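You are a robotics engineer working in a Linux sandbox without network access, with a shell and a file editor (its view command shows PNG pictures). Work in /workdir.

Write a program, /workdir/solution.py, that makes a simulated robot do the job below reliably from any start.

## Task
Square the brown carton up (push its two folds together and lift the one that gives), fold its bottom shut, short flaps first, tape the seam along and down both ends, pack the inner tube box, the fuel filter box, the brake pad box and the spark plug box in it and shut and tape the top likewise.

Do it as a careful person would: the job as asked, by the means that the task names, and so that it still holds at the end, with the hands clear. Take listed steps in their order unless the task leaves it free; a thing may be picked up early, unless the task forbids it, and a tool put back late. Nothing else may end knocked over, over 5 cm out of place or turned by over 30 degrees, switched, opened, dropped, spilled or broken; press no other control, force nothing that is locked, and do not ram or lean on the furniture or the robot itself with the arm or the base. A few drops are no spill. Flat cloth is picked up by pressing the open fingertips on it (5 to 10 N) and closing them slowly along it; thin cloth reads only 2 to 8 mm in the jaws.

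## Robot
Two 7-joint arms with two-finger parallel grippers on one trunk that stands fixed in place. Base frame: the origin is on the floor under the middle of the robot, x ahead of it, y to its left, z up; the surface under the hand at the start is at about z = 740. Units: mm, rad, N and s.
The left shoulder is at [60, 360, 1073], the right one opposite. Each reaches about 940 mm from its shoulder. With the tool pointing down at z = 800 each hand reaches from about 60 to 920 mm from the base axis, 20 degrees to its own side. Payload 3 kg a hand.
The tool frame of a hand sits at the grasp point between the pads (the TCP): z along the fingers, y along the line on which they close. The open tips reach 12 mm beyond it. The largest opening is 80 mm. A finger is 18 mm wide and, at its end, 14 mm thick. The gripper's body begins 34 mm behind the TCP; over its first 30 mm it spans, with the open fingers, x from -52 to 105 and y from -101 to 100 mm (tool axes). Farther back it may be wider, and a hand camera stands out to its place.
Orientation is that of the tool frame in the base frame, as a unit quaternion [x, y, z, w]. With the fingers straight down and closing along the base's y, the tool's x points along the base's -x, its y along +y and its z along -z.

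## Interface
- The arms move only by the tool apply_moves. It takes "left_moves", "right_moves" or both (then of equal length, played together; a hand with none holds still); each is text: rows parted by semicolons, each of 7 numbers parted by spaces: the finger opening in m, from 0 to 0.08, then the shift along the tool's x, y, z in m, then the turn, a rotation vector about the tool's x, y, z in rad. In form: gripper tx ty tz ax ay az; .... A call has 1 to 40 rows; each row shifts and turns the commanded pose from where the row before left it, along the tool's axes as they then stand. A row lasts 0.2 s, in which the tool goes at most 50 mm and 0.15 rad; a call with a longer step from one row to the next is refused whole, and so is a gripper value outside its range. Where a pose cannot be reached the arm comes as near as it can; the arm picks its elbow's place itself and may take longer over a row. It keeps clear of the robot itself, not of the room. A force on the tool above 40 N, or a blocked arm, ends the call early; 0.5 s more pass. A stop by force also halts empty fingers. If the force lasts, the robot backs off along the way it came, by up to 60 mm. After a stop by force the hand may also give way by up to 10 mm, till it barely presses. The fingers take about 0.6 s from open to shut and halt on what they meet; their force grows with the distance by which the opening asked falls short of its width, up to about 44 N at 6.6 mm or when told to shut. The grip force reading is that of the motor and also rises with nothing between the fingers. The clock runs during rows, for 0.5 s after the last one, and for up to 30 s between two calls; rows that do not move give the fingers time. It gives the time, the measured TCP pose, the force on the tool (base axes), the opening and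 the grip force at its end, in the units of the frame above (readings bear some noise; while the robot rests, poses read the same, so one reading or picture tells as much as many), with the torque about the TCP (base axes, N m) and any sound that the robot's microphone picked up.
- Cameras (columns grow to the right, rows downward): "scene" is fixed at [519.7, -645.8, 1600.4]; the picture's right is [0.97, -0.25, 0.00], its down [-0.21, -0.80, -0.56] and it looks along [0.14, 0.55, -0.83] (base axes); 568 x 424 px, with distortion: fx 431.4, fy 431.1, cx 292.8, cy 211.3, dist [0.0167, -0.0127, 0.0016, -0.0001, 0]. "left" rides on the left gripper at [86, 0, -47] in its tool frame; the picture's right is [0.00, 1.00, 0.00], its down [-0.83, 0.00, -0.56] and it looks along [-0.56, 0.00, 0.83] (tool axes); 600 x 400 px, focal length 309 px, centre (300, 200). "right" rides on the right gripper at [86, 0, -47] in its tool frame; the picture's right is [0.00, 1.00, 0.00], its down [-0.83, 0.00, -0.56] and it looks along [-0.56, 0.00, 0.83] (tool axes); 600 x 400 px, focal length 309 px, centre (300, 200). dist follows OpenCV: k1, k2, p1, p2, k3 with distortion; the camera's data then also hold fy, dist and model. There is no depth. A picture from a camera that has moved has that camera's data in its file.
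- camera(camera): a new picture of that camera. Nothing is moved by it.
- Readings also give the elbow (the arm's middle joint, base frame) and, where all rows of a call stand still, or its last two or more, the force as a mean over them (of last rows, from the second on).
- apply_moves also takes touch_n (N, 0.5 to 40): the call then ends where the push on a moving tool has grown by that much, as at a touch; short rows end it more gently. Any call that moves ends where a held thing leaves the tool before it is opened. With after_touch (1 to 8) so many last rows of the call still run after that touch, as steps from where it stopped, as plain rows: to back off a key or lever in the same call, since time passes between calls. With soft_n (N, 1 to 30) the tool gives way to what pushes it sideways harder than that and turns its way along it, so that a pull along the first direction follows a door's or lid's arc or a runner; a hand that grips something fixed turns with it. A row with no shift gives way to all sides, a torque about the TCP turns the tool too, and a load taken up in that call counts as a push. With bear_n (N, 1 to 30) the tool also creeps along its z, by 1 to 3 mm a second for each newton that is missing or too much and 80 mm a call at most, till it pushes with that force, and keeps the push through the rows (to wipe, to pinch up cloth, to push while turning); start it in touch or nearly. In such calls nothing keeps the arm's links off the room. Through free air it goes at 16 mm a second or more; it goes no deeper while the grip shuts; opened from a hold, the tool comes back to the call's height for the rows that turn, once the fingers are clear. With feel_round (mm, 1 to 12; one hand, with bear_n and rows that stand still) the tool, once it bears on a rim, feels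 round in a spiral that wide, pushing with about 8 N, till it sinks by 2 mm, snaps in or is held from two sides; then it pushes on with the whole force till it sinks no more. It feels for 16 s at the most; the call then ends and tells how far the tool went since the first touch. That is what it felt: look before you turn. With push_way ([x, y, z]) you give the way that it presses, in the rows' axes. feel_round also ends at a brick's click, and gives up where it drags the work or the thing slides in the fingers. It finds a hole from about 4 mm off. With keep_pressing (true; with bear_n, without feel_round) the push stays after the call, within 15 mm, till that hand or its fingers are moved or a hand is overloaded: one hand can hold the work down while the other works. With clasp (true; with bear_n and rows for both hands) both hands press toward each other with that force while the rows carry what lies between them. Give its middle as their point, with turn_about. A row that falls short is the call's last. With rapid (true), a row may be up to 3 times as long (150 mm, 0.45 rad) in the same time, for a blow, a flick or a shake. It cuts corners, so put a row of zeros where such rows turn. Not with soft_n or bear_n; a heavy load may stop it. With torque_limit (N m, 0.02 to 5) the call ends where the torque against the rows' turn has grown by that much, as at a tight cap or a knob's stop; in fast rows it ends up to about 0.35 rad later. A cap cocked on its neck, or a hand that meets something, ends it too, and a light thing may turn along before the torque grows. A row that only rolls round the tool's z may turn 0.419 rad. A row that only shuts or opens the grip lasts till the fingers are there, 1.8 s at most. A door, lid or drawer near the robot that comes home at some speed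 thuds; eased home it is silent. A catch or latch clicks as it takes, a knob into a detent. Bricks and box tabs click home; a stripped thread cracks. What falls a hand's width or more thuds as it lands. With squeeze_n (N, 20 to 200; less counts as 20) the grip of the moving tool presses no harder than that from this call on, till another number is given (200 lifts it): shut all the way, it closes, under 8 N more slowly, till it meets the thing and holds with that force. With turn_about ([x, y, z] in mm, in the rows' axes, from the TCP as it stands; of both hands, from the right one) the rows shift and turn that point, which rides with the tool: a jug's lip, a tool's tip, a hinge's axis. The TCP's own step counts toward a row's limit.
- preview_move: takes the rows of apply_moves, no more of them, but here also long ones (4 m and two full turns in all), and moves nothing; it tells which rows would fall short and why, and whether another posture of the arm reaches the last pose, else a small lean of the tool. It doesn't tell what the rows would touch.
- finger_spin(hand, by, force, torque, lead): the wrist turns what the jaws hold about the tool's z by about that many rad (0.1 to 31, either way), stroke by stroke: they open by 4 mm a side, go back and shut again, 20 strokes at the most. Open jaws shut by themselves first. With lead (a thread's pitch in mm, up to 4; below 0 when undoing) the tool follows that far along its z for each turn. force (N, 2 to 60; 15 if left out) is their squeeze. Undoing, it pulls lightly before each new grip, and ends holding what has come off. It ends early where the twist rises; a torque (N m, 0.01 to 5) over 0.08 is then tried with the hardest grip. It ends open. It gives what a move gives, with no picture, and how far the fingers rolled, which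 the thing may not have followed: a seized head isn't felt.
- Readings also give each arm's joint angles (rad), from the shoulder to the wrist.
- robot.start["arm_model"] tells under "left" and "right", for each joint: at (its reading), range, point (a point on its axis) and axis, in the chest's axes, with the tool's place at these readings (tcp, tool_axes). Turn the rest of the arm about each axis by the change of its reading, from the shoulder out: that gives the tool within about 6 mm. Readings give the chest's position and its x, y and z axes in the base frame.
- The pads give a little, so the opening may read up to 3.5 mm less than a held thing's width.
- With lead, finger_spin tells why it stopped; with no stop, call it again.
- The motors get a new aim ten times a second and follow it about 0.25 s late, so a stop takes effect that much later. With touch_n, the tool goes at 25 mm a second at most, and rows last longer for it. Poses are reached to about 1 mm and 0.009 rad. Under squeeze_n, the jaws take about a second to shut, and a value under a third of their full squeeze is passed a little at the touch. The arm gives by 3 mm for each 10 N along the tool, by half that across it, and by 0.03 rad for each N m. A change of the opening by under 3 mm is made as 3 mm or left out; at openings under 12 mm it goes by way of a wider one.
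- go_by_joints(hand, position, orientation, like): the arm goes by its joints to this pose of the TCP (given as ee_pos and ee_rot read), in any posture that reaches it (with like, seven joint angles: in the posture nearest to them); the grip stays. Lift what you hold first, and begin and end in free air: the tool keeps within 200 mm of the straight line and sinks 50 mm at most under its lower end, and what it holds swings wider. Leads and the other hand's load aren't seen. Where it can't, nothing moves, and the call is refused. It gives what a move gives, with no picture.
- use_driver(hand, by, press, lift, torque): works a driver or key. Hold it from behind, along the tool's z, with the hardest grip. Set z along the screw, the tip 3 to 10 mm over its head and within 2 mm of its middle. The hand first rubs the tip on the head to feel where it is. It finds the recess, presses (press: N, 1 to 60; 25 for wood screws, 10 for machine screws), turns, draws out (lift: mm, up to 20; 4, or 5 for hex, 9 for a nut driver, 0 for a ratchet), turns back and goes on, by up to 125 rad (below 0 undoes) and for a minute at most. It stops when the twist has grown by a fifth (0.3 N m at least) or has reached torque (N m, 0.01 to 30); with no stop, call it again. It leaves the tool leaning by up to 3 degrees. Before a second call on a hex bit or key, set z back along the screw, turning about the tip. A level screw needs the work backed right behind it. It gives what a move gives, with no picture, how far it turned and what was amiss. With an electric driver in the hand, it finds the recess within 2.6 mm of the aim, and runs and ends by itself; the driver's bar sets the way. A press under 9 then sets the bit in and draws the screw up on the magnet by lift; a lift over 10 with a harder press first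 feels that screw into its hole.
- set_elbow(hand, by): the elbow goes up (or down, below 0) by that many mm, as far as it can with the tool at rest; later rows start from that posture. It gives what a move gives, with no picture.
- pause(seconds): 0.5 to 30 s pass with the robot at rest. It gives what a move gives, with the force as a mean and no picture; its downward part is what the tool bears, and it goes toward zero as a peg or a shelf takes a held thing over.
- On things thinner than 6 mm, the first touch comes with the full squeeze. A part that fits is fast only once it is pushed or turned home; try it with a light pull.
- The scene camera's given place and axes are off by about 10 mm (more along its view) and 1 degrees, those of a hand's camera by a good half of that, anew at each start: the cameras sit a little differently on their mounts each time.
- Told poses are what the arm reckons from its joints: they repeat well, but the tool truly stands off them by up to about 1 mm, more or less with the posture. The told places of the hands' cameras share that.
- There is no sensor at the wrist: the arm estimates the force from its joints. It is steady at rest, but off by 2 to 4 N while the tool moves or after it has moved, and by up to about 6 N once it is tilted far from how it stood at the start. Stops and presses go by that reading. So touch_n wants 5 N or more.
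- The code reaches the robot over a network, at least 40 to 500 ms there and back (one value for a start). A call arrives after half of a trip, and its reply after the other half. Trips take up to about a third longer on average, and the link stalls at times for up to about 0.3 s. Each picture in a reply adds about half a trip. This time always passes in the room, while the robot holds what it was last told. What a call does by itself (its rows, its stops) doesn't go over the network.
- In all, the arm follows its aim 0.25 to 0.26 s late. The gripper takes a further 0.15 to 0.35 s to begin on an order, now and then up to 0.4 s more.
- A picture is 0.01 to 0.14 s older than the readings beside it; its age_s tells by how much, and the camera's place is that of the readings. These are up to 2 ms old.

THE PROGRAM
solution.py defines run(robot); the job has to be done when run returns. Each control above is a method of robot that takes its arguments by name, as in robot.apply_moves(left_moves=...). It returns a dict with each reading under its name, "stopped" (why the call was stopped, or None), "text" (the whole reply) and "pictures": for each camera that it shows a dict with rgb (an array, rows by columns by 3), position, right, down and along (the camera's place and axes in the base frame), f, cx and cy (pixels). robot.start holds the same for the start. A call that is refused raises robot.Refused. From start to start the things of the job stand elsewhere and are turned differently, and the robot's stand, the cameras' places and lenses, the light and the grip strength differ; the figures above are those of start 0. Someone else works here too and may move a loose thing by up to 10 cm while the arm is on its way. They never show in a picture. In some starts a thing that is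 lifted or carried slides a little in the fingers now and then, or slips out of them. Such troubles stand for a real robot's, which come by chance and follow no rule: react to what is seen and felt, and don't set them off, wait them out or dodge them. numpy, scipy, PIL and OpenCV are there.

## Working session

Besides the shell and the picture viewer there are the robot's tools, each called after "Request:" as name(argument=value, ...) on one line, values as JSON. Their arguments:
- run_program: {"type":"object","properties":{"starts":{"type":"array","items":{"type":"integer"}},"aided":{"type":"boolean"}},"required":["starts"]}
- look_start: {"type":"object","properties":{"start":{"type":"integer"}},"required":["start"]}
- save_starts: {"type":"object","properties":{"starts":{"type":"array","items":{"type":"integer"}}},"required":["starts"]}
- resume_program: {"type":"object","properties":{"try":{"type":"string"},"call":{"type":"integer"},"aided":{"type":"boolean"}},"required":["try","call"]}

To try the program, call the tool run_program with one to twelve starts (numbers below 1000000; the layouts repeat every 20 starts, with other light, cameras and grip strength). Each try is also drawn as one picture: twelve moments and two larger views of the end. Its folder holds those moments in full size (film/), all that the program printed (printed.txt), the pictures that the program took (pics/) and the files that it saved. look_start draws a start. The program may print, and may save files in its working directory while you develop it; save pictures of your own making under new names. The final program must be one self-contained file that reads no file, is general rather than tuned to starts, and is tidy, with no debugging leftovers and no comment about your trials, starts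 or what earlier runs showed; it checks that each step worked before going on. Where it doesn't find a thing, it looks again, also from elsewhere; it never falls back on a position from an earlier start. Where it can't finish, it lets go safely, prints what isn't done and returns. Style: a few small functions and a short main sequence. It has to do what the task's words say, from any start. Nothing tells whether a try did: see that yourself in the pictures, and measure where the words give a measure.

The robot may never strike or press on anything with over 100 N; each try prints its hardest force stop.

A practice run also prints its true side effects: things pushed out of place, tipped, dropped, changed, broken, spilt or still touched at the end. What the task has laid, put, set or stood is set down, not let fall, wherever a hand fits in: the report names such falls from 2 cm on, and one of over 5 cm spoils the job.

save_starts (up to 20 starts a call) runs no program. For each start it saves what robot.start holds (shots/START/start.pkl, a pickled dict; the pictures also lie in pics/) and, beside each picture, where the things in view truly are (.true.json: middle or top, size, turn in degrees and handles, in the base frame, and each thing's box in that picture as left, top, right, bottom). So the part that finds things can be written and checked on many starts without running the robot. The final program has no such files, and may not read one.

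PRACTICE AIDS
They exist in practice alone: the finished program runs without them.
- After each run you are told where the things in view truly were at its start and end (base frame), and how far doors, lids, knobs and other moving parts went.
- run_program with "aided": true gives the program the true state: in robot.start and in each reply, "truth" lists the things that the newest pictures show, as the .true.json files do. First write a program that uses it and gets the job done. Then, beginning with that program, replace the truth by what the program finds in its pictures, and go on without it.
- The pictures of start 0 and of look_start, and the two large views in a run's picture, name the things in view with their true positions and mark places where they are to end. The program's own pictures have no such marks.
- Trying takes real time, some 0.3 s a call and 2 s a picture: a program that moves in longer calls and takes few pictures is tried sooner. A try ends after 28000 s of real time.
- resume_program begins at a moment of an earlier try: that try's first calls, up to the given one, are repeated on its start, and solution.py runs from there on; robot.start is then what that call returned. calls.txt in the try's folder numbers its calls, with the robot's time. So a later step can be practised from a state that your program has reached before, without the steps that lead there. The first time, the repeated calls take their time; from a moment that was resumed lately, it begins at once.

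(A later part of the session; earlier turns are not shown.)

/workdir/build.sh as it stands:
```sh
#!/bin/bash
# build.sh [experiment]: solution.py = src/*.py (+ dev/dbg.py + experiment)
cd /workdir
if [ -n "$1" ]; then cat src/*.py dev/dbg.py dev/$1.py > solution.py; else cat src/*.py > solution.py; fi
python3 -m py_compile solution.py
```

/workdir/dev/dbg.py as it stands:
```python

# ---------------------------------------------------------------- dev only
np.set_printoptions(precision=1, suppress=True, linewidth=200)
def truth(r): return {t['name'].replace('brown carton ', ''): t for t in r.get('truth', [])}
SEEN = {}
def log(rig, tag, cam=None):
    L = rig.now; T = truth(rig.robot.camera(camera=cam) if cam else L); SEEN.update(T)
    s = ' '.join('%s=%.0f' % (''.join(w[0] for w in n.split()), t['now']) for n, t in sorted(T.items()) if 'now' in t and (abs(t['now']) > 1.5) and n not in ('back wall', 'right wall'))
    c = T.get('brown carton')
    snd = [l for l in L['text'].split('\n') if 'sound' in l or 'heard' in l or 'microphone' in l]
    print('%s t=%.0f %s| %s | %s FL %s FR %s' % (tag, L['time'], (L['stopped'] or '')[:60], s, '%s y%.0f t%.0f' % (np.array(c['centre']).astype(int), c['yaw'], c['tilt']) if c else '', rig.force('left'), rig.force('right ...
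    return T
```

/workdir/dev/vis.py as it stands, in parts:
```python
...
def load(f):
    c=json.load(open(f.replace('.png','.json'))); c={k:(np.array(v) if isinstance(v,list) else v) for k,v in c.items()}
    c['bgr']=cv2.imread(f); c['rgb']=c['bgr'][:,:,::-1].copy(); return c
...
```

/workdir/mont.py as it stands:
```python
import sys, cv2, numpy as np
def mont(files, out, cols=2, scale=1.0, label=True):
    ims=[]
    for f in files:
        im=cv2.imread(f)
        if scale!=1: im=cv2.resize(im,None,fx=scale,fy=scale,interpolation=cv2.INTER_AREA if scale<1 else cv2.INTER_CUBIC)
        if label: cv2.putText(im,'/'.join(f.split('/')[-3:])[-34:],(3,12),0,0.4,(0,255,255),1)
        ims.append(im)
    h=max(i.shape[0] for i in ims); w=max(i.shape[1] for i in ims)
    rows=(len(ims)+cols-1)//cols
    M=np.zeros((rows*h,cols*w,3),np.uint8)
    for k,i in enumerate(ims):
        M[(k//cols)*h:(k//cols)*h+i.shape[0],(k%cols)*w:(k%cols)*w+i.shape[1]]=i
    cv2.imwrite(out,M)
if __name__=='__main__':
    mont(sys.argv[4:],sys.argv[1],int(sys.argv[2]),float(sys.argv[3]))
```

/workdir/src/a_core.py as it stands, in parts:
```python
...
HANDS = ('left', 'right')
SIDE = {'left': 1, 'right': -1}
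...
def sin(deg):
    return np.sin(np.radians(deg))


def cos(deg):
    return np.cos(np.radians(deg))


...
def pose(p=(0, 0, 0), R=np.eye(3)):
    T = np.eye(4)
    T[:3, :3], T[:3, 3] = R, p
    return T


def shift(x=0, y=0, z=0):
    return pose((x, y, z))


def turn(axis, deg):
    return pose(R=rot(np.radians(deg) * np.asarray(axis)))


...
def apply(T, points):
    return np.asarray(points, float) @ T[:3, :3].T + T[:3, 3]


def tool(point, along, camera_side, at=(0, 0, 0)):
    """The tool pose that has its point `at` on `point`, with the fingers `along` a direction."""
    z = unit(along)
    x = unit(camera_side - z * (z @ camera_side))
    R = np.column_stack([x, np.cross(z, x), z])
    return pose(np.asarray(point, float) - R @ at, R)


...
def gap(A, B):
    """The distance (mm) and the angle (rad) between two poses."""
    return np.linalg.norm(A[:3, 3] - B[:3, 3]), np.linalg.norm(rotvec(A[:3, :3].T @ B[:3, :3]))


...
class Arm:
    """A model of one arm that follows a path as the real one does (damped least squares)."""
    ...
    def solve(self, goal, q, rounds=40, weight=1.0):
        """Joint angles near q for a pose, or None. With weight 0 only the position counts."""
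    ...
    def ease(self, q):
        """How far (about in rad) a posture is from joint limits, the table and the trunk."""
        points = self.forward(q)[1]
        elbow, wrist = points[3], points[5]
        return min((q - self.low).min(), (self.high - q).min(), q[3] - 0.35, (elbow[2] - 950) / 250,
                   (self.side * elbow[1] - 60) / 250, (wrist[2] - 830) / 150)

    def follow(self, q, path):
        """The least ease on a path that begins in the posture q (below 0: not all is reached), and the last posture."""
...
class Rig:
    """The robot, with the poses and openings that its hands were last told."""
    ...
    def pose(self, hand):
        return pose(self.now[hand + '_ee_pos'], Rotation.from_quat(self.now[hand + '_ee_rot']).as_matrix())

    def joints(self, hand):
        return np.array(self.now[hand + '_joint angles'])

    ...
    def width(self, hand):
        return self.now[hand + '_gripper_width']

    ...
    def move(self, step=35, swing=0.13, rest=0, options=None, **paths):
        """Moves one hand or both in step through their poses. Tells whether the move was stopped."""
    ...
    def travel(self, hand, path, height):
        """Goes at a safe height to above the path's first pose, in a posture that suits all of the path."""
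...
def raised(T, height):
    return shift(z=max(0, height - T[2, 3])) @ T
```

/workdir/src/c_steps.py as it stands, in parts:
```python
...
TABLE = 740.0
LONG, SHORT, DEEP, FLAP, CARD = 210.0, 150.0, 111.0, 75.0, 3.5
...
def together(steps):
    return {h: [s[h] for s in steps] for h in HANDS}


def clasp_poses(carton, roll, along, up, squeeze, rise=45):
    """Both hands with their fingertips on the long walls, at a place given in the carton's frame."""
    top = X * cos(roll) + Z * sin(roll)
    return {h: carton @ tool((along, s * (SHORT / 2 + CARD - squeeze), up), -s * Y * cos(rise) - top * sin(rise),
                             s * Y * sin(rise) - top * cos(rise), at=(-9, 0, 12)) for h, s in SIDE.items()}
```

Request:
resume_program(try="020_start7", call=22, aided=true)

```text
start 7: the program crashed; ended at 45 s after 1 calls; force stops 0; side effects: none; picture: runs/022_start7/film.png
truly, at the start (base frame, mm): brown carton middle [570.0, -105.0, 742.0], turned -90.0 degrees; inner tube box middle [735.0, 93.0, 762.0], turned 92.0 degrees; brown carton inside top [520.0, -105.0, 818.0], turned -90.0 degrees; fuel filter box middle [600.0, 110.0, 760.0], turned -1.0 degrees; brake pad box middle [640.0, 206.0, 751.0], turned -86.0 degrees; spark plug box middle [414.0, 139.0, 753.0], turned 104.0 degrees; brown carton back top flap middle [664.0, -255.0, 751.0], turned to 0.0 degrees (shut 90.0, open 0.0); brown carton back wall middle [570.0, -255.0, 751.0], turned to 178.0 degrees (shut 90.0, open 0.0); brown carton front top flap middle [664.0, -105.0, 742.0], turned to 0.0 degrees (shut 90.0, open 0.0); brown carton left top flap middle [660.0, -75.0, 748.0], turned to 0.0 degrees (shut 90.0, open 0.0); brown carton left wall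 middle [570.0, -75.0, 748.0], turned to 2.0 degrees (shut 90.0, open 0.0); brown carton back bottom flap middle [476.0, -255.0, 751.0], turned to 0.0 degrees (shut 90.0, open 0.0); brown carton front bottom flap middle [476.0, -105.0, 742.0], turned to 0.0 degrees (shut 90.0, open 0.0); brown carton left bottom flap middle [480.0, -75.0, 748.0], turned to 0.0 degrees (shut 90.0, open 0.0); leaflet middle [939.0, -180.0, 873.0], turned -90.0 degrees; blue tape gun middle [594.0, -486.0, 769.0], turned 10.0 degrees
truly, at the end (base frame, mm): brown carton middle [568.0, -174.0, 842.0], turned -90.0 degrees; inner tube box middle [735.0, 93.0, 762.0], turned 92.0 degrees; fuel filter box middle [600.0, 110.0, 760.0], turned -1.0 degrees; brake pad box middle [640.0, 206.0, 751.0], turned -86.0 degrees; spark plug box middle [414.0, 139.0, 753.0], turned 104.0 degrees; blue tape gun middle [594.0, -486.0, 769.0], turned 10.0 degrees; brown carton back wall middle [567.0, -328.0, 844.0], turned to 109.2 degrees (shut 90.0, open 0.0); brown carton back top flap middle [661.0, -328.0, 844.0], turned to 0.0 degrees (shut 90.0, open 0.0); brown carton back bottom flap middle [474.0, -328.0, 844.0], turned to 0.0 degrees (shut 90.0, open 0.0); brown carton right wall middle [568.0, -286.0, 742.0], turned to 70.8 degrees (shut 90.0, open 0.0); brown carton right bottom flap middle [478.0, -285.0, 742.0], turned to 0.0 degrees (shut 90.0, open 0.0); brown carton left wall middle [568.0, -217.0, 944.0], turned to 70.8 degrees (shut 90.0, open 0.0); brown carton left bottom flap middle [478.0, -217.0, 944.0], turned to 0.0 degrees (shut 90.0, open 0.0); brown carton left top flap middle [658.0, -217.0, 944.0], turned to 0.0 degrees (shut 90.0, open 0.0); brown carton front bottom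 flap middle [474.0, -174.0, 842.0], turned to 0.0 degrees (shut 90.0, open 0.0); brown carton front top flap middle [661.0, -174.0, 842.0], turned to 0.0 degrees (shut 90.0, open 0.0)
truly, parts that move: brown carton back top flap turns from 90 (shut) to 0 (open) degrees: 0 at the start, 0 to 0 on the way, 0 at the end; brown carton back wall turns from 90 (shut) to 0 (open) degrees: 178 at the start, 109.2 to 178 on the way, 109.2 at the end; brown carton front top flap turns from 90 (shut) to 0 (open) degrees: 0 at the start, 0 to 0 on the way, 0 at the end; brown carton left top flap turns from 90 (shut) to 0 (open) degrees: 0 at the start, 0 to 0 on the way, 0 at the end; brown carton left wall turns from 90 (shut) to 0 (open) degrees: 2 at the start, 2 to 70.8 on the way, 70.8 at the end; brown carton back bottom flap turns from 90 (shut) to 0 (open) degrees: 0 at the start, 0 to 0 on the way, 0 at the end; brown carton front bottom flap turns from 90 (shut) to 0 (open) degrees: 0 at the start, 0 to 0 on the way, 0 at the end; brown carton left bottom flap turns from 90 (shut) to 0 (open) degrees: 0 at the start, 0 to 0 on the way, 0 at the end
      travel left ease -9.00 best -9.00 [-0.6  1.5  1.4  2.  -2.7  0.5  0.1]
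Traceback (most recent call last):
  File "solution.py", line 298, in run
    rig.travel(h, [H(way[0], -75)[h]] + [H(k, 4)[h] for k in way], TABLE + 250)
    ~~~~~~~~~~^^^^^^^^^^^^^^^^^^^^^^^^^^^^^^^^^^^^^^^^^^^^^^^^^^^^^^^^^^^^^^^^^
  File "solution.py", line 240, in travel
    raise Trouble('the %s arm does not reach' % hand)
<run_path>.Trouble: the left arm does not reach
```

```bash
cd /workdir && cat > dev/off.py <<'EOF'
import glob, pickle, time
for f in sorted(glob.glob('/workdir/src/*.py')): exec(open(f).read())
np.set_printoptions(precision=2, suppress=True, linewidth=220)
def start(n): return pickle.load(open(f'/workdir/shots/{n}/start.pkl', 'rb'))
S0 = start(0); ARM = {h: Arm(S0, h) for h in HANDS}
Q0 = {h: np.array(S0[h + '_joint angles']) for h in HANDS}
def best(h, path, tries=20):
    arm = ARM[h]; rng = np.random.default_rng(0); found = []; b = (-9, None, None)
    for seed in rng.uniform([-1.2, -0.3, -1.2, 1, -2, 0.2, -3.6], [1.2, 1.2, 1.2, 2.8, 2, 2.5, 2], (tries, 7)):
        q = arm.solve(path[0], seed)
        if q is not None and all(np.abs(q - o).max() > 0.25 for o in found):
            found.append(q); e, q1 = arm.follow(q, path[1:])
            if e > b[0]: b = (e, q, q1)
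    return b
EOF
cat > dev/k3.py <<'EOF'
exec(open('/workdir/dev/off.py').read())
def H(K, ro, rise, cam):
    top = X * cos(ro) + Z * sin(ro)
    return {h: K @ tool((-35, s * 76, 0), -s * Y * cos(rise) - top * sin(rise), cam * (s * Y * sin(rise) - top * cos(rise)), at=(-9*cam, 0, 12)) for h, s in SIDE.items()}
for cam, rise in ((1, 25), (1, 40), (1, 52), (-1, 28)):
  for ro in (195, 225, 255):
    out = []
    for c in ((570, -230), (520, -150), (680, -200), (580, -360)):
        way = [pose((*c, TABLE + z)) @ turn(Y, a) for a, z in ((90, 108), (90, 180), (135, 185), (180, 185), (180, 130))]
        r = [best(h, [H(k, ro, rise, cam)[h] for k in way]) for h in HANDS]
        out.append(r)
    print('cam', cam, 'rise', rise, 'roll', ro, ' | '.join('%5.2f %5.2f' % (r[0][0], r[1][0]) for r in out), out[0][0][1], out[0][0][2], flush=True)
EOF
python3 dev/k3.py
```

```text
cam 1 rise 25 roll 195  0.68  0.77 |  0.74  0.57 | -9.00  0.49 |  0.35  0.67 [ 0.31  0.69  0.43  1.82  1.82  0.58 -2.82] [ 0.23  1.05  0.36  1.37  1.27  1.28 -1.01]
cam 1 rise 25 roll 225  0.24  0.40 |  0.30  0.22 |  0.43  0.57 |  0.22  0.63 [ 0.96  0.65 -0.3   1.91  2.38  0.87 -3.41] [ 0.67  0.9  -0.21  1.5   1.63  1.32 -1.5 ]
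cam 1 rise 25 roll 255  0.01  0.20 | -9.00  0.11 |  0.04  0.14 |  0.03  0.23 [-0.34  1.72  1.22  1.97 -0.49 -0.55 -2.59] [-0.16  1.11  0.97  1.69  0.76  0.42 -1.79]
cam 1 rise 40 roll 195  0.53  0.70 |  0.73  0.51 | -9.00 -9.00 | -9.00  0.52 [ 0.65  0.61  0.13  1.81  1.7   0.41 -2.51] [ 0.4   1.2   0.11  1.    1.21  1.61 -0.84]
cam 1 rise 40 roll 225  0.28  0.30 |  0.28  0.27 | -9.00  0.56 | -9.00  0.64 [ 1.21  0.66 -0.48  1.87  2.53  0.57 -3.36] [ 0.7   0.97 -0.27  1.31  1.38  1.41 -1.32]
cam 1 rise 40 roll 255 -9.00  0.13 | -9.00  0.07 | -9.00  0.09 | -9.00  0.24 None None
cam 1 rise 52 roll 195 -9.00  0.64 |  0.69  0.50 | -9.00 -9.00 | -9.00 -9.00 None None
cam 1 rise 52 roll 225  0.24  0.24 |  0.16  0.23 | -9.00  0.44 | -9.00  0.52 [-0.05  0.89  0.85  1.77 -2.62  0.3   0.96] [-0.1   1.48  1.24  1.14 -0.32  1.21 -0.63]
cam 1 rise 52 roll 255 -9.00  0.08 | -9.00 -9.00 | -9.00  0.10 | -9.00  0.15 None None
cam -1 rise 28 roll 195 -9.00  0.34 |  0.06  0.34 | -9.00 -9.00 | -9.00  0.32 None None
cam -1 rise 28 roll 225  0.33  0.66 |  0.49  0.46 |  0.13  0.50 |  0.09  0.75 [ 0.76  0.62 -0.05  1.89  2.37  0.72 -0.37] [0.52 0.89 0.01 1.47 1.43 1.22 1.68]
cam -1 rise 28 roll 255  0.27  0.61 |  0.26  0.43 |  0.50  0.89 |  0.18  0.82 [ 0.43  0.67  0.28  1.94  2.59  0.88 -1.21] [0.27 0.83 0.41 1.63 1.3  0.73 1.19]
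```

```bash
cd /workdir && python3 - <<'EOF'
s = open('src/c_steps.py').read()
s = s[:s.index('def clasp_poses')] + '''def clasp_poses(middle, spot, squeeze):
    """Both hands with their fingertips on the long walls, leaning towards the robot and ready to roll away from it."""
    top = X * sin(-70) + Z * cos(-70)
    return {h: middle @ tool((spot[0], s * (SHORT / 2 + CARD - squeeze), spot[1]), -s * Y * cos(25) - top * sin(25),
                             top, at=(9, 0, 12)) for h, s in SIDE.items()}
'''
open('src/c_steps.py', 'w').write(s)
s = open('src/a_core.py').read()
s = s.replace('(wrist[2] - 830) / 150', '(wrist[2] - 850) / 100')
open('src/a_core.py', 'w').write(s)
EOF
cat > dev/e3.py <<'EOF'
def run(robot):
    rig = Rig(robot)
    c = (568, -286)
    def K(angle, z, dy=0, yaw=0): return pose((c[0], c[1] + dy, TABLE + z)) @ turn(Z, yaw) @ turn(Y, angle)
    def H(K, sq): return clasp_poses(K, (0, 38), sq)
    rig.jaw.update(left=44, right=44)
    way = [K(0, 108.5), K(0, 175)] + [K(a, 185, a) for a in range(10, 91, 10)] + [K(90, 140, 90)]
    for h in HANDS:
        rig.move(**{h: raised(shift(y=SIDE[h] * 60) @ rig.aim[h], TABLE + 280)})
        rig.travel(h, [H(way[0], -75)[h]] + [H(k, 4)[h] for k in way], TABLE + 280)
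    rig.move(**H(way[0], -75)); log(rig, 'beside', 'scene'); robot.camera(camera='left'); robot.camera(camera='right')
    rig.move(step=10, **H(way[0], -3)); log(rig, 'near')
    for sq in (0, 2, 4):
        rig.move(step=3, **H(way[0], sq)); log(rig, 'squeeze %d' % sq)
    rig.move(step=15, **H(way[1], 4)); log(rig, 'lift', 'scene')
    rig.move(step=15, swing=0.08, **together([H(k, 4) for k in way[2:]])); log(rig, 'turned', 'scene')
    for z in (133, 130):
        rig.move(step=5, **H(K(90, z, 90), 4)); log(rig, 'down %d' % z)
    for sq in (0, -4, -10, -20, -50):
        rig.move(step=4, **H(K(90, 130, 90), sq)); log(rig, 'off %d' % sq)
    log(rig, 'free', 'scene')
    print(rig.joints('left'), rig.joints('right'))
EOF
./build.sh e3
```

```text
(no output)
```

Request:
resume_program(try="020_start7", call=22, aided=true)

```text
start 7: the program ran to its end; ended at 84 s after 25 calls; force stops 0; side effects: none; picture: runs/023_start7/film.png
truly, at the start (base frame, mm): brown carton middle [570.0, -105.0, 742.0], turned -90.0 degrees; inner tube box middle [735.0, 93.0, 762.0], turned 92.0 degrees; brown carton inside top [520.0, -105.0, 818.0], turned -90.0 degrees; fuel filter box middle [600.0, 110.0, 760.0], turned -1.0 degrees; brake pad box middle [640.0, 206.0, 751.0], turned -86.0 degrees; spark plug box middle [414.0, 139.0, 753.0], turned 104.0 degrees; brown carton back top flap middle [664.0, -255.0, 751.0], turned to 0.0 degrees (shut 90.0, open 0.0); brown carton back wall middle [570.0, -255.0, 751.0], turned to 178.0 degrees (shut 90.0, open 0.0); brown carton front top flap middle [664.0, -105.0, 742.0], turned to 0.0 degrees (shut 90.0, open 0.0); brown carton left top flap middle [660.0, -75.0, 748.0], turned to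 0.0 degrees (shut 90.0, open 0.0); brown carton left wall middle [570.0, -75.0, 748.0], turned to 2.0 degrees (shut 90.0, open 0.0); brown carton back bottom flap middle [476.0, -255.0, 751.0], turned to 0.0 degrees (shut 90.0, open 0.0); brown carton front bottom flap middle [476.0, -105.0, 742.0], turned to 0.0 degrees (shut 90.0, open 0.0); brown carton left bottom flap middle [480.0, -75.0, 748.0], turned to 0.0 degrees (shut 90.0, open 0.0); leaflet middle [939.0, -180.0, 873.0], turned -90.0 degrees; blue tape gun middle [594.0, -486.0, 769.0], turned 10.0 degrees
truly, at the end (base frame, mm): brown carton middle [506.0, -171.0, 827.0], turned -77.0 degrees; inner tube box middle [735.0, 93.0, 762.0], turned 92.0 degrees; fuel filter box middle [600.0, 110.0, 760.0], turned -1.0 degrees; brake pad box middle [640.0, 206.0, 751.0], turned -86.0 degrees; spark plug box middle [414.0, 139.0, 753.0], turned 104.0 degrees; brown carton back top flap middle [632.0, -297.0, 829.0], turned to 1.5 degrees (shut 90.0, open 0.0); brown carton back wall middle [541.0, -320.0, 829.0], turned to 126.5 degrees (shut 90.0, open 0.0); brown carton front top flap middle [597.0, -149.0, 827.0], turned to 0.3 degrees (shut 90.0, open 0.0); brown carton left top flap middle [596.0, -164.0, 914.0], turned to 0.1 degrees (shut 90.0, open 0.0); brown carton back bottom flap middle [450.0, -341.0, 829.0], turned to 0.0 degrees (shut 90.0, open 0.0); brown carton left wall middle [509.0, -184.0, 914.0], turned to 53.5 degrees (shut 90.0, open 0.0); brown carton left bottom flap middle [421.0, -205.0, 914.0], turned to 0.2 degrees (shut 90.0, open 0.0); brown carton front bottom flap middle [414.0, -193.0, 827.0], turned to 0.0 degrees (shut 90.0, open 0.0); leaflet middle [939.0, -180.0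, 873.0], turned -90.0 degrees
truly, parts that move: brown carton back top flap turns from 90 (shut) to 0 (open) degrees: 0 at the start, 0 to 2.1 on the way, 1.5 at the end; brown carton back wall turns from 90 (shut) to 0 (open) degrees: 178 at the start, 89.9 to 178 on the way, 126.5 at the end; brown carton front top flap turns from 90 (shut) to 0 (open) degrees: 0 at the start, 0 to 0.3 on the way, 0.3 at the end; brown carton left top flap turns from 90 (shut) to 0 (open) degrees: 0 at the start, 0 to 0.1 on the way, 0.1 at the end; brown carton left wall turns from 90 (shut) to 0 (open) degrees: 2 at the start, 2 to 90.1 on the way, 53.5 at the end; brown carton back bottom flap turns from 90 (shut) to 0 (open) degrees: 0 at the start, 0 to 0 on the way, 0 at the end; brown carton front bottom flap turns from 90 (shut) to 0 (open) degrees: 0 at the start, 0 to 0 on the way, 0 at the end; brown carton left bottom flap turns from 90 (shut) to 0 (open) degrees: 0 at the start, 0 to 0.2 on the way, 0.2 at the end
      travel left ease -9.00 best 0.36 [-0.1  0.5  0.8  2.   2.4  0.6 -1. ]
      travel right ease 0.70 best -9.00 None
beside t=58 | lw=71 | [ 568 -174  842] y-90 t71 FL [3.5 4.4 6.8] FR [-1.8 -2.8  3.7]
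near t=61 | lw=89 | [ 568 -208  849] y-90 t89 FL [2.5 6.  3.1] FR [-0.7 -2.7  2.5]
squeeze 0 t=62 | lw=90 | [ 569 -209  848] y-90 t90 FL [3.3 4.8 3.4] FR [-0.8 -3.   1.9]
squeeze 2 t=64 | lw=90 | [ 569 -210  848] y-90 t90 FL [3.9 7.7 4.6] FR [-0.8 -6.2  2.5]
squeeze 4 t=64 | lw=90 | [ 570 -210  848] y-91 t90 FL [ 3.5 10.7  5.5] FR [-0.6 -8.5  2.2]
lift t=66 | lw=90 | [ 570 -210  914] y-98 t90 FL [ 3.8 12.6  2.2] FR [-1.7 -9.9  1.9]
turned t=74 | btf=2 lw=44 | [ 509 -172  848] y-78 t52 FL [1.  8.6 3.2] FR [-1.3 -0.7  5.5]
down 133 t=75 | btf=2 lw=42 | [ 507 -171  847] y-77 t50 FL [1.7 8.2 4.5] FR [-2.8 -1.3  5.6]
down 130 t=76 | btf=2 lw=40 | [ 507 -169  846] y-77 t50 FL [2.1 7.5 4.1] FR [-2.6 -1.4  6.9]
off 0 t=77 | btf=2 lw=44 | [ 506 -169  840] y-77 t51 FL [1.8 5.5 3. ] FR [-1.8  0.3  3.9]
off -4 t=78 | btf=2 lw=51 | [ 506 -170  831] y-77 t53 FL [1.1 4.3 2.6] FR [-2.9 -1.6  2.8]
off -10 t=80 | lw=54 | [ 506 -171  827] y-77 t53 FL [1.3 3.4 3.8] FR [-2.2  0.3  2.8]
off -20 t=81 | lw=54 | [ 506 -171  827] y-77 t53 FL [1.1 3.9 4.3] FR [-1.6 -1.2  1.7]
off -50 t=83 | lw=54 | [ 506 -171  827] y-77 t53 FL [2.8 4.2 2.3] FR [-1.2  0.3  2.6]
free t=83 | lw=54 | [ 506 -171  827] y-77 t53 FL [2.8 4.2 2.3] FR [-1.2  0.3  2.6]
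[-0.1  0.8  0.7  1.8  1.1  0.7  1.2] [-0.4  0.6  0.1  1.9  0.9  1.4  1. ]
```

View /workdir/runs/023_start7/film.png

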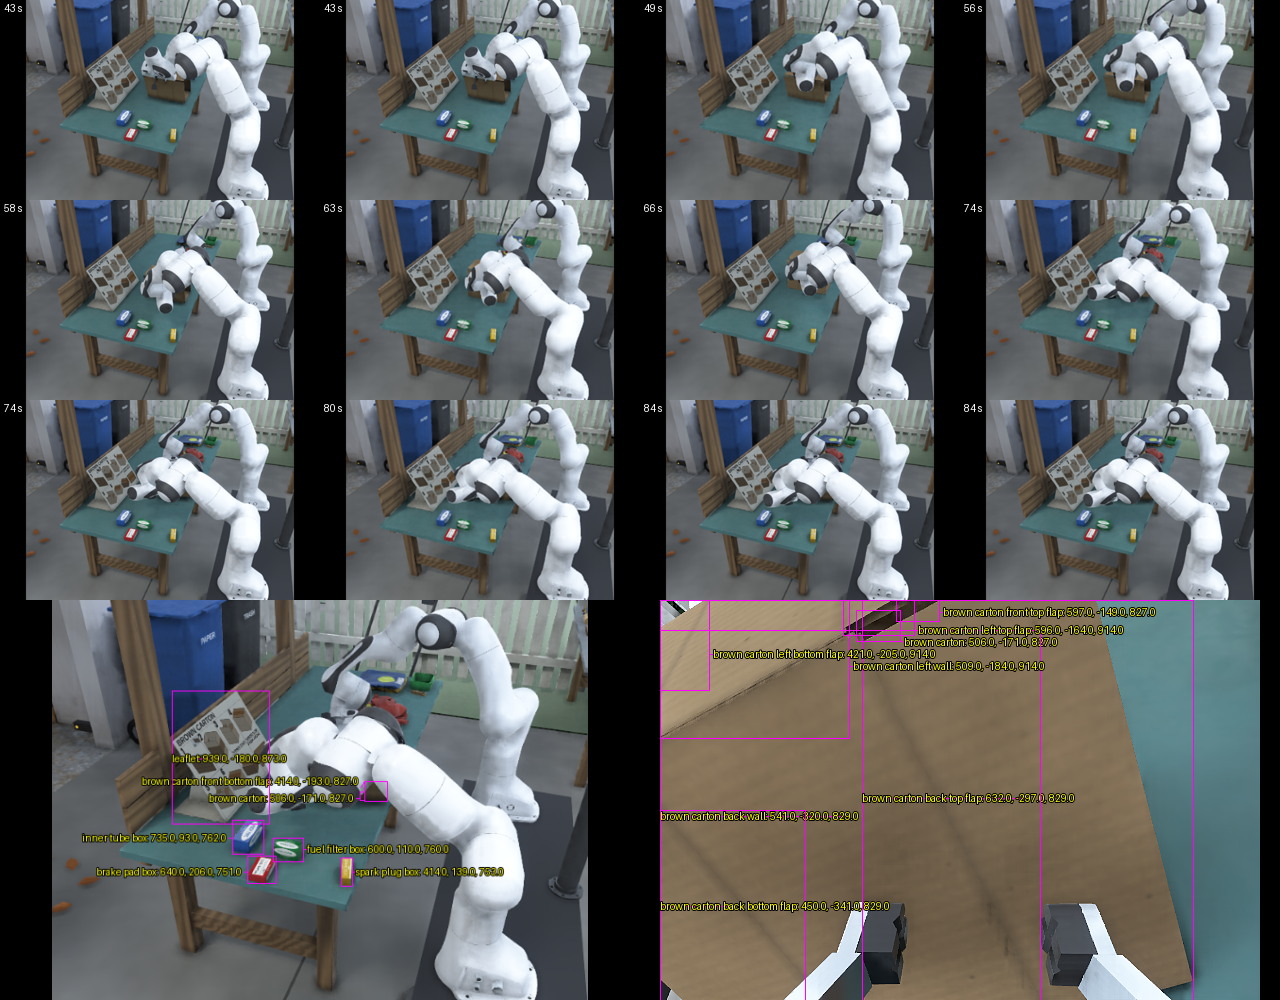

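```bash
cd /workdir && cat runs/023_start7/calls.txt | tail -26 | tr '\n' ';'; python3 mont.py v/a.png 3 0.9 $(ls runs/023_start7/pics/*.png | tail -6)
```

```text
22 43.1 s camera;23 44.6 s apply_moves;24 45.7 s apply_moves;25 49.3 s go_by_joints;26 51.6 s apply_moves;27 56.4 s apply_moves;28 57.9 s apply_moves;29 58.2 s camera;30 58.5 s camera;31 58.9 s camera;32 61.4 s apply_moves;33 62.5 s apply_moves;34 63.5 s apply_moves;35 64.5 s apply_moves;36 66.2 s apply_moves;37 66.5 s camera;38 73.6 s apply_moves;39 73.9 s camera;40 75.2 s apply_moves;41 76.1 s apply_moves;42 77.3 s apply_moves;43 78.5 s apply_moves;44 79.6 s apply_moves;45 81.0 s apply_moves;46 83.4 s apply_moves;47 83.6 s camera;
```

View /workdir/v/a.png

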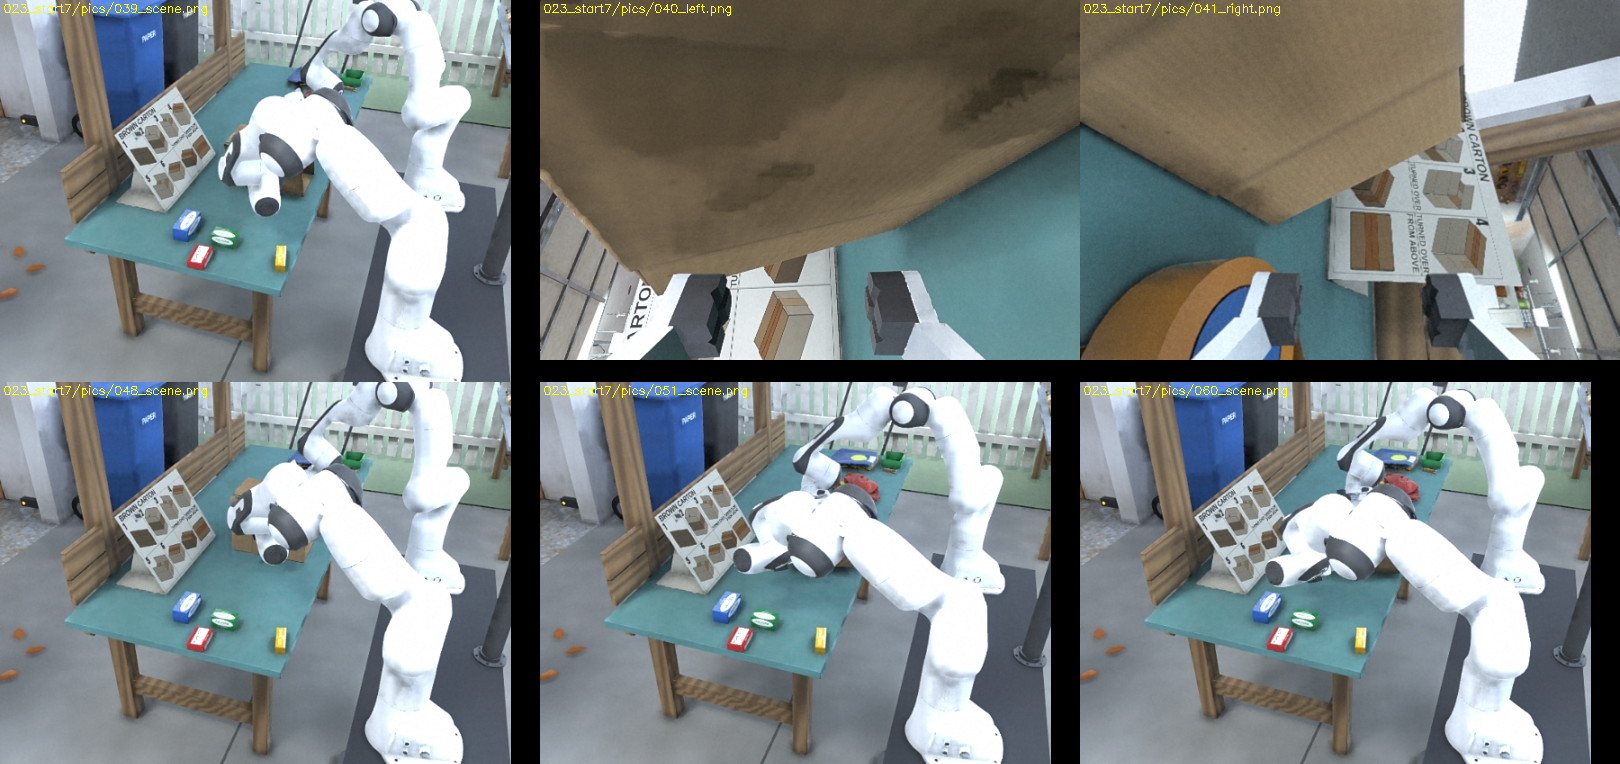

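```bash
cd /workdir && cat > dev/e3.py <<'EOF'
def run(robot):
    rig = Rig(robot)
    c = (568, -286)
    def K(angle, z, dy=0, yaw=0): return pose((c[0], c[1] + dy, TABLE + z)) @ turn(Z, yaw) @ turn(Y, angle)
    def H(K, sq): return clasp_poses(K, (0, 38), sq)
    rig.jaw.update(left=44, right=44); rig.aim = H(K(0, 175), 4)
    for a in range(10, 91, 10):
        rig.move(step=15, swing=0.08, **H(K(a, 185, a), 4)); T = log(rig, 'turn %d' % a)
        print('     want', apply(K(a, 185, a), (0, 76.75, 0)), [(k, t['axis']) for k, t in T.items() if k.endswith('wall')][:1], rig.joints('left'), [np.round(gap(rig.pose(h), rig.aim[h]), 2) for h in HANDS], rig.width('left'), rig.width('right'))
        if a in (30, 60): robot.camera(camera='right')
EOF
./build.sh e3
```

```text
(no output)
```

Request:
resume_program(try="023_start7", call=37, aided=true)

```text
start 7: the program ran to its end; ended at 80 s after 11 calls; force stops 0; side effects: pc carton back top is still touched; pc carton front top is still touched; picture: runs/024_start7/film.png
truly, at the start (base frame, mm): brown carton middle [570.0, -105.0, 742.0], turned -90.0 degrees; inner tube box middle [735.0, 93.0, 762.0], turned 92.0 degrees; brown carton inside top [520.0, -105.0, 818.0], turned -90.0 degrees; fuel filter box middle [600.0, 110.0, 760.0], turned -1.0 degrees; brake pad box middle [640.0, 206.0, 751.0], turned -86.0 degrees; spark plug box middle [414.0, 139.0, 753.0], turned 104.0 degrees; brown carton back top flap middle [664.0, -255.0, 751.0], turned to 0.0 degrees (shut 90.0, open 0.0); brown carton back wall middle [570.0, -255.0, 751.0], turned to 178.0 degrees (shut 90.0, open 0.0); brown carton front top flap middle [664.0, -105.0, 742.0], turned to 0.0 degrees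 (shut 90.0, open 0.0); brown carton left top flap middle [660.0, -75.0, 748.0], turned to 0.0 degrees (shut 90.0, open 0.0); brown carton left wall middle [570.0, -75.0, 748.0], turned to 2.0 degrees (shut 90.0, open 0.0); brown carton back bottom flap middle [476.0, -255.0, 751.0], turned to 0.0 degrees (shut 90.0, open 0.0); brown carton front bottom flap middle [476.0, -105.0, 742.0], turned to 0.0 degrees (shut 90.0, open 0.0); brown carton left bottom flap middle [480.0, -75.0, 748.0], turned to 0.0 degrees (shut 90.0, open 0.0); leaflet middle [939.0, -180.0, 873.0], turned -90.0 degrees; blue tape gun middle [594.0, -486.0, 769.0], turned 10.0 degrees
truly, at the end (base frame, mm): brown carton middle [454.0, -150.0, 846.0], turned -80.0 degrees; inner tube box middle [735.0, 93.0, 762.0], turned 92.0 degrees; fuel filter box middle [600.0, 110.0, 760.0], turned -1.0 degrees; brake pad box middle [640.0, 206.0, 751.0], turned -86.0 degrees; spark plug box middle [414.0, 139.0, 753.0], turned 104.0 degrees; brown carton back top flap middle [562.0, -292.0, 849.0], turned to 3.1 degrees (shut 90.0, open 0.0); brown carton front top flap middle [547.0, -143.0, 849.0], turned to 3.7 degrees (shut 90.0, open 0.0); brown carton left top flap middle [547.0, -195.0, 953.0], turned to 0.1 degrees (shut 90.0, open 0.0); brown carton back wall middle [469.0, -303.0, 848.0], turned to 102.8 degrees (shut 90.0, open 0.0); brown carton left wall middle [457.0, -203.0, 951.0], turned to 77.2 degrees (shut 90.0, open 0.0); brown carton right top flap middle [555.0, -241.0, 745.0], turned to 0.8 degrees (shut 90.0, open 0.0); brown carton right wall middle [466.0, -250.0, 743.0], turned to 77.2 degrees (shut 90.0, open 0.0); brown carton back bottom flap middle [375.0, -312.0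, 846.0], turned to 0.0 degrees (shut 90.0, open 0.0); brown carton left bottom flap middle [368.0, -212.0, 950.0], turned to 0.1 degrees (shut 90.0, open 0.0); brown carton front bottom flap middle [361.0, -159.0, 845.0], turned to 0.0 degrees (shut 90.0, open 0.0); leaflet middle [939.0, -180.0, 873.0], turned -90.0 degrees
truly, parts that move: brown carton back top flap turns from 90 (shut) to 0 (open) degrees: 0 at the start, 0 to 3.3 on the way, 3.1 at the end; brown carton back wall turns from 90 (shut) to 0 (open) degrees: 178 at the start, 89.9 to 178 on the way, 102.8 at the end; brown carton front top flap turns from 90 (shut) to 0 (open) degrees: 0 at the start, 0 to 4.3 on the way, 3.7 at the end; brown carton left top flap turns from 90 (shut) to 0 (open) degrees: 0 at the start, 0 to 0.1 on the way, 0.1 at the end; brown carton left wall turns from 90 (shut) to 0 (open) degrees: 2 at the start, 2 to 90.1 on the way, 77.2 at the end; brown carton back bottom flap turns from 90 (shut) to 0 (open) degrees: 0 at the start, 0 to 0 on the way, 0 at the end; brown carton front bottom flap turns from 90 (shut) to 0 (open) degrees: 0 at the start, 0 to 0 on the way, 0 at the end; brown carton left bottom flap turns from 90 (shut) to 0 (open) degrees: 0 at the start, 0 to 0.1 on the way, 0.1 at the end
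turn 10 t=68 | lw=90 | [ 570 -200  924] y-179 t90 FL [3.1 9.  3.1] FR [-3.4 -8.7  2.1]
     want [ 568.  -199.2  925. ] [('back wall', [-0.99, 0.01, 0.17])] [ 0.1  0.8  0.8  1.7  2.4  0.4 -1. ] [array([3.4, 0. ]), array([4.8, 0. ])] 43.8 44.1
turn 20 t=70 | lw=90 | [ 570 -190  924] y-179 t90 FL [ 2.7 11.5  2.7] FR [-2.3 -8.3  2.2]
     want [ 568.  -189.2  925. ] [('back wall', [-0.94, 0.01, 0.34])] [ 0.   0.8  0.9  1.7  2.2  0.3 -0.8] [array([3.7, 0. ]), array([4.7, 0. ])] 43.8 44.1
turn 30 t=71 | btf=3 ftf=4 lw=88 | [ 451 -184  849] y-111 t88 FL [3.7 5.9 4.9] FR [-2.5 -4.7  3.2]
     want [ 568.  -179.2  925. ] [('left wall', [-1.0, -0.01, 0.01])] [-0.1  0.9  1.   1.7  2.   0.2 -0.4] [array([0.9, 0. ]), array([1.8, 0. ])] 44.1 43.8
turn 40 t=72 | btf=3 ftf=4 lw=86 | [ 448 -181  849] y-80 t86 FL [0.6 4.2 5.8] FR [-2.5 -2.8  3.4]
     want [ 568.  -169.2  925. ] [('left wall', [-1.0, -0.05, -0.01])] [-0.1  0.9  1.1  1.7  1.7  0.1 -0. ] [array([0.8, 0. ]), array([1.6, 0. ])] 44.1 44.1
turn 50 t=74 | btf=3 ftf=4 lw=84 | [ 449 -176  848] y-79 t84 FL [1.3 7.1 3.8] FR [-2.  -2.5  2.6]
     want [ 568.  -159.2  925. ] [('back wall', [-1.0, -0.07, -0.01])] [-0.1  0.9  1.   1.8  1.4  0.2  0.4] [array([1.4, 0. ]), array([1.9, 0. ])] 44.1 44.1
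turn 60 t=76 | btf=3 ftf=4 lw=82 | [ 448 -171  848] y-77 t82 FL [2.1 6.6 3.5] FR [-1.7 -4.3  2. ]
     want [ 568.  -149.2  925. ] [('back wall', [-1.0, -0.09, -0.02])] [-0.1  0.8  0.9  1.8  1.3  0.3  0.7] [array([1.4, 0. ]), array([2., 0.])] 44.1 44.1
turn 70 t=77 | btf=3 ftf=4 lw=80 | [ 450 -165  848] y-79 t80 FL [2.4 5.1 3.1] FR [-0.7 -1.   1.8]
     want [ 568.  -139.2  925. ] [('back wall', [-1.0, -0.1, -0.02])] [-0.1  0.8  0.8  1.8  1.2  0.5  1. ] [array([0.7, 0. ]), array([2.6, 0. ])] 43.8 44.1
turn 80 t=79 | btf=3 ftf=4 lw=79 | [ 452 -157  847] y-79 t78 FL [1.3 4.2 2.4] FR [-1.8 -2.6  3.1]
     want [ 568.  -129.2  925. ] [('back wall', [-1.0, -0.1, -0.02])] [-0.1  0.8  0.8  1.8  1.1  0.6  1.2] [array([0.6, 0. ]), array([2.2, 0. ])] 44.1 43.8
turn 90 t=80 | btf=3 ftf=4 lw=77 | [ 454 -150  847] y-80 t77 FL [1.7 6.8 3.7] FR [-3.  -2.7  1.4]
     want [ 568.  -119.2  925. ] [('back wall', [-1.0, -0.1, -0.02])] [-0.1  0.8  0.7  1.7  1.1  0.7  1.3] [array([1.3, 0. ]), array([2., 0.])] 44.1 44.1
```

```bash
cd /workdir && cat > dev/e3.py <<'EOF'
def run(robot):
    rig = Rig(robot)
    c = (568, -286)
    def K(angle, z, dy=0, yaw=0): return pose((c[0], c[1] + dy, TABLE + z)) @ turn(Z, yaw) @ turn(Y, angle)
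    def H(K, sq): return clasp_poses(K, (0, 38), sq)
    rig.jaw.update(left=44, right=44); rig.aim = H(K(0, 175), 4)
    for a in (10, 16, 18, 20, 22, 24, 26, 28, 30, 32, 36, 40):
        rig.move(step=15, swing=0.08, **H(K(a, 185, a), 4)); T = log(rig, 'turn %d' % a)
        print('     want', apply(K(a, 185, a), (0, 76.75, 0)), [t['axis'] for k, t in T.items() if k.endswith('wall')][:1], [(rig.pose(h) - rig.aim[h])[:3, 3] for h in HANDS], rig.now['left_ft_torque'])
        if T['brown carton']['centre'][2] < 900: break
    robot.camera(camera='left'); robot.camera(camera='right')
    print(rig.now['text'][:600])
EOF
./build.sh e3
```

```text
(no output)
```

Request:
resume_program(try="023_start7", call=37, aided=true)

```text
start 7: the program ran to its end; ended at 75 s after 9 calls; force stops 0; side effects: pc carton is still touched; pc carton back is still touched; pc carton back top is still touched; pc carton front top is still touched; picture: runs/025_start7/film.png
truly, at the start (base frame, mm): brown carton middle [570.0, -105.0, 742.0], turned -90.0 degrees; inner tube box middle [735.0, 93.0, 762.0], turned 92.0 degrees; brown carton inside top [520.0, -105.0, 818.0], turned -90.0 degrees; fuel filter box middle [600.0, 110.0, 760.0], turned -1.0 degrees; brake pad box middle [640.0, 206.0, 751.0], turned -86.0 degrees; spark plug box middle [414.0, 139.0, 753.0], turned 104.0 degrees; brown carton back top flap middle [664.0, -255.0, 751.0], turned to 0.0 degrees (shut 90.0, open 0.0); brown carton back wall middle [570.0, -255.0, 751.0], turned to 178.0 degrees (shut 90.0, open 0.0); brown carton front top flap middle [664.0, -105.0, 742.0], turned to 0.0 degrees (shut 90.0, open 0.0); brown carton left top flap middle [660.0, -75.0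, 748.0], turned to 0.0 degrees (shut 90.0, open 0.0); brown carton left wall middle [570.0, -75.0, 748.0], turned to 2.0 degrees (shut 90.0, open 0.0); brown carton back bottom flap middle [476.0, -255.0, 751.0], turned to 0.0 degrees (shut 90.0, open 0.0); brown carton front bottom flap middle [476.0, -105.0, 742.0], turned to 0.0 degrees (shut 90.0, open 0.0); brown carton left bottom flap middle [480.0, -75.0, 748.0], turned to 0.0 degrees (shut 90.0, open 0.0); leaflet middle [939.0, -180.0, 873.0], turned -90.0 degrees; blue tape gun middle [594.0, -486.0, 769.0], turned 10.0 degrees
truly, at the end (base frame, mm): brown carton middle [513.0, -185.0, 848.0], turned -93.0 degrees; inner tube box middle [735.0, 93.0, 762.0], turned 92.0 degrees; fuel filter box middle [600.0, 110.0, 760.0], turned -1.0 degrees; brake pad box middle [640.0, 206.0, 751.0], turned -86.0 degrees; spark plug box middle [414.0, 139.0, 753.0], turned 104.0 degrees; brown carton left top flap middle [602.0, -261.0, 955.0], turned to 0.2 degrees (shut 90.0, open 0.0); brown carton back top flap middle [604.0, -341.0, 849.0], turned to 0.0 degrees (shut 90.0, open 0.0); brown carton front top flap middle [607.0, -187.0, 848.0], turned to 0.2 degrees (shut 90.0, open 0.0); brown carton left wall middle [512.0, -259.0, 955.0], turned to 88.4 degrees (shut 90.0, open 0.0); brown carton back wall middle [510.0, -339.0, 849.0], turned to 91.6 degrees (shut 90.0, open 0.0); brown carton front bottom flap middle [419.0, -183.0, 849.0], turned to 0.0 degrees (shut 90.0, open 0.0); brown carton right bottom flap middle [421.0, -263.0, 743.0], turned to 1.0 degrees (shut 90.0, open 0.0); leaflet middle [939.0, -180.0, 873.0], turned -90.0 degrees
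truly, parts that move: brown carton back top flap turns from 90 (shut) to 0 (open) degrees: 0 at the start, 0 to 0 on the way, 0 at the end; brown carton back wall turns from 90 (shut) to 0 (open) degrees: 178 at the start, 89.8 to 178 on the way, 91.6 at the end; brown carton front top flap turns from 90 (shut) to 0 (open) degrees: 0 at the start, 0 to 0.2 on the way, 0.2 at the end; brown carton left top flap turns from 90 (shut) to 0 (open) degrees: 0 at the start, 0 to 0.2 on the way, 0.2 at the end; brown carton left wall turns from 90 (shut) to 0 (open) degrees: 2 at the start, 2 to 88.4 on the way, 88.4 at the end; brown carton back bottom flap turns from 90 (shut) to 0 (open) degrees: 0 at the start, 0 to 0 on the way, -0 at the end; brown carton front bottom flap turns from 90 (shut) to 0 (open) degrees: 0 at the start, 0 to 0 on the way, 0 at the end; brown carton left bottom flap turns from 90 (shut) to 0 (open) degrees: 0 at the start, 0 to 0 on the way, 0 at the end
turn 10 t=68 |  | [ 570 -200  924] y-179 t90 FL [2.5 9.1 3.1] FR [-2.8 -9.2  2.7]
     want [ 568.  -199.2  925. ] [[-0.98, 0.01, 0.17]] [array([ 1. ,  2.5, -2. ]), array([ 1.3, -4.8, -0.6])] [0.57, -0.36, 0.04]
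turn 16 t=70 |  | [ 570 -194  924] y-179 t90 FL [ 3.5 12.1  3.8] FR [-2.2 -8.6  1.3]
     want [ 568.  -193.2  925. ] [[-0.96, 0.01, 0.28]] [array([ 0.6,  2.7, -2.1]), array([ 0.6, -4.5, -1.1])] [0.6, -0.35, -0.26]
turn 18 t=70 |  | [ 570 -193  924] y-179 t90 FL [ 3.  12.5  3.9] FR [-1.9 -9.9  2.1]
     want [ 568.  -191.2  925. ] [[-0.95, 0.01, 0.3]] [array([ 1. ,  2.3, -1.6]), array([ 1.1, -5.1, -0.8])] [0.69, -0.27, -0.24]
turn 20 t=71 |  | [ 570 -190  924] y-180 t90 FL [ 2.5 11.8  3.5] FR [-1.7 -8.7  1.5]
     want [ 568.  -189.2  925. ] [[-0.94, 0.01, 0.34]] [array([ 1.3,  2.7, -0.9]), array([ 1.1, -4.9, -0.3])] [0.57, -0.29, -0.08]
turn 22 t=72 |  | [ 570 -188  924] y-180 t90 FL [ 1.2 11.   5. ] FR [-1.  -8.4  2.6]
     want [ 568.  -187.2  925. ] [[-0.93, 0.01, 0.37]] [array([ 1. ,  3. , -1.4]), array([ 1.2, -4.3, -0.8])] [0.75, -0.21, -0.02]
turn 24 t=73 |  | [ 571 -186  924] y-179 t89 FL [ 1.2 10.7  4.4] FR [-2.4 -8.7  1.5]
     want [ 568.  -185.2  925. ] [[-0.92, 0.02, 0.4]] [array([ 1.7,  2.9, -1.6]), array([ 1.1, -4.5, -0.7])] [0.65, -0.24, 0.04]
turn 26 t=74 | rbf=2 | [ 512 -186  849] y-48 t89 FL [ 2.6 10.7  3.8] FR [-3.2 -8.1  3.1]
     want [ 568.  -183.2  925. ] [[-1.0, 0.01, -0.02]] [array([ 0.7,  2.4, -0.9]), array([ 1. , -4.9, -0.4])] [0.6, -0.23, -0.3]
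time: 74.3
left_ee_pos: [587.5, -168.4, 956.0]
left_ee_rot: [-0.41, 0.696, -0.575, -0.128]
left_contact_force: [2.6, 10.7, 3.8]
left_ft_torque: [0.6, -0.23, -0.3]
left_gripper_width: 44.1
left_grasp_force: 0.0
left_joint angles: [-0.031, 0.843, 0.953, 1.696, 2.098, 0.236, -0.588]
left_elbow: [330.1, 301.1, 1248.2]
right_ee_pos: [587.8, -354.1, 956.5]
right_ee_rot: [0.414, 0.695, 0.575, -0.127]
right_contact_force: [-3.2, -8.1, 3.1]
right_ft_torque: [-0.25, -0.23, -0.09]
right_gripper_width: 44.1
right_grasp_force: 0.1
right_joint angles: [-0.494, 0.265, 0.175, 2.278, 1.356, 1.281, -0.183]
righ
```

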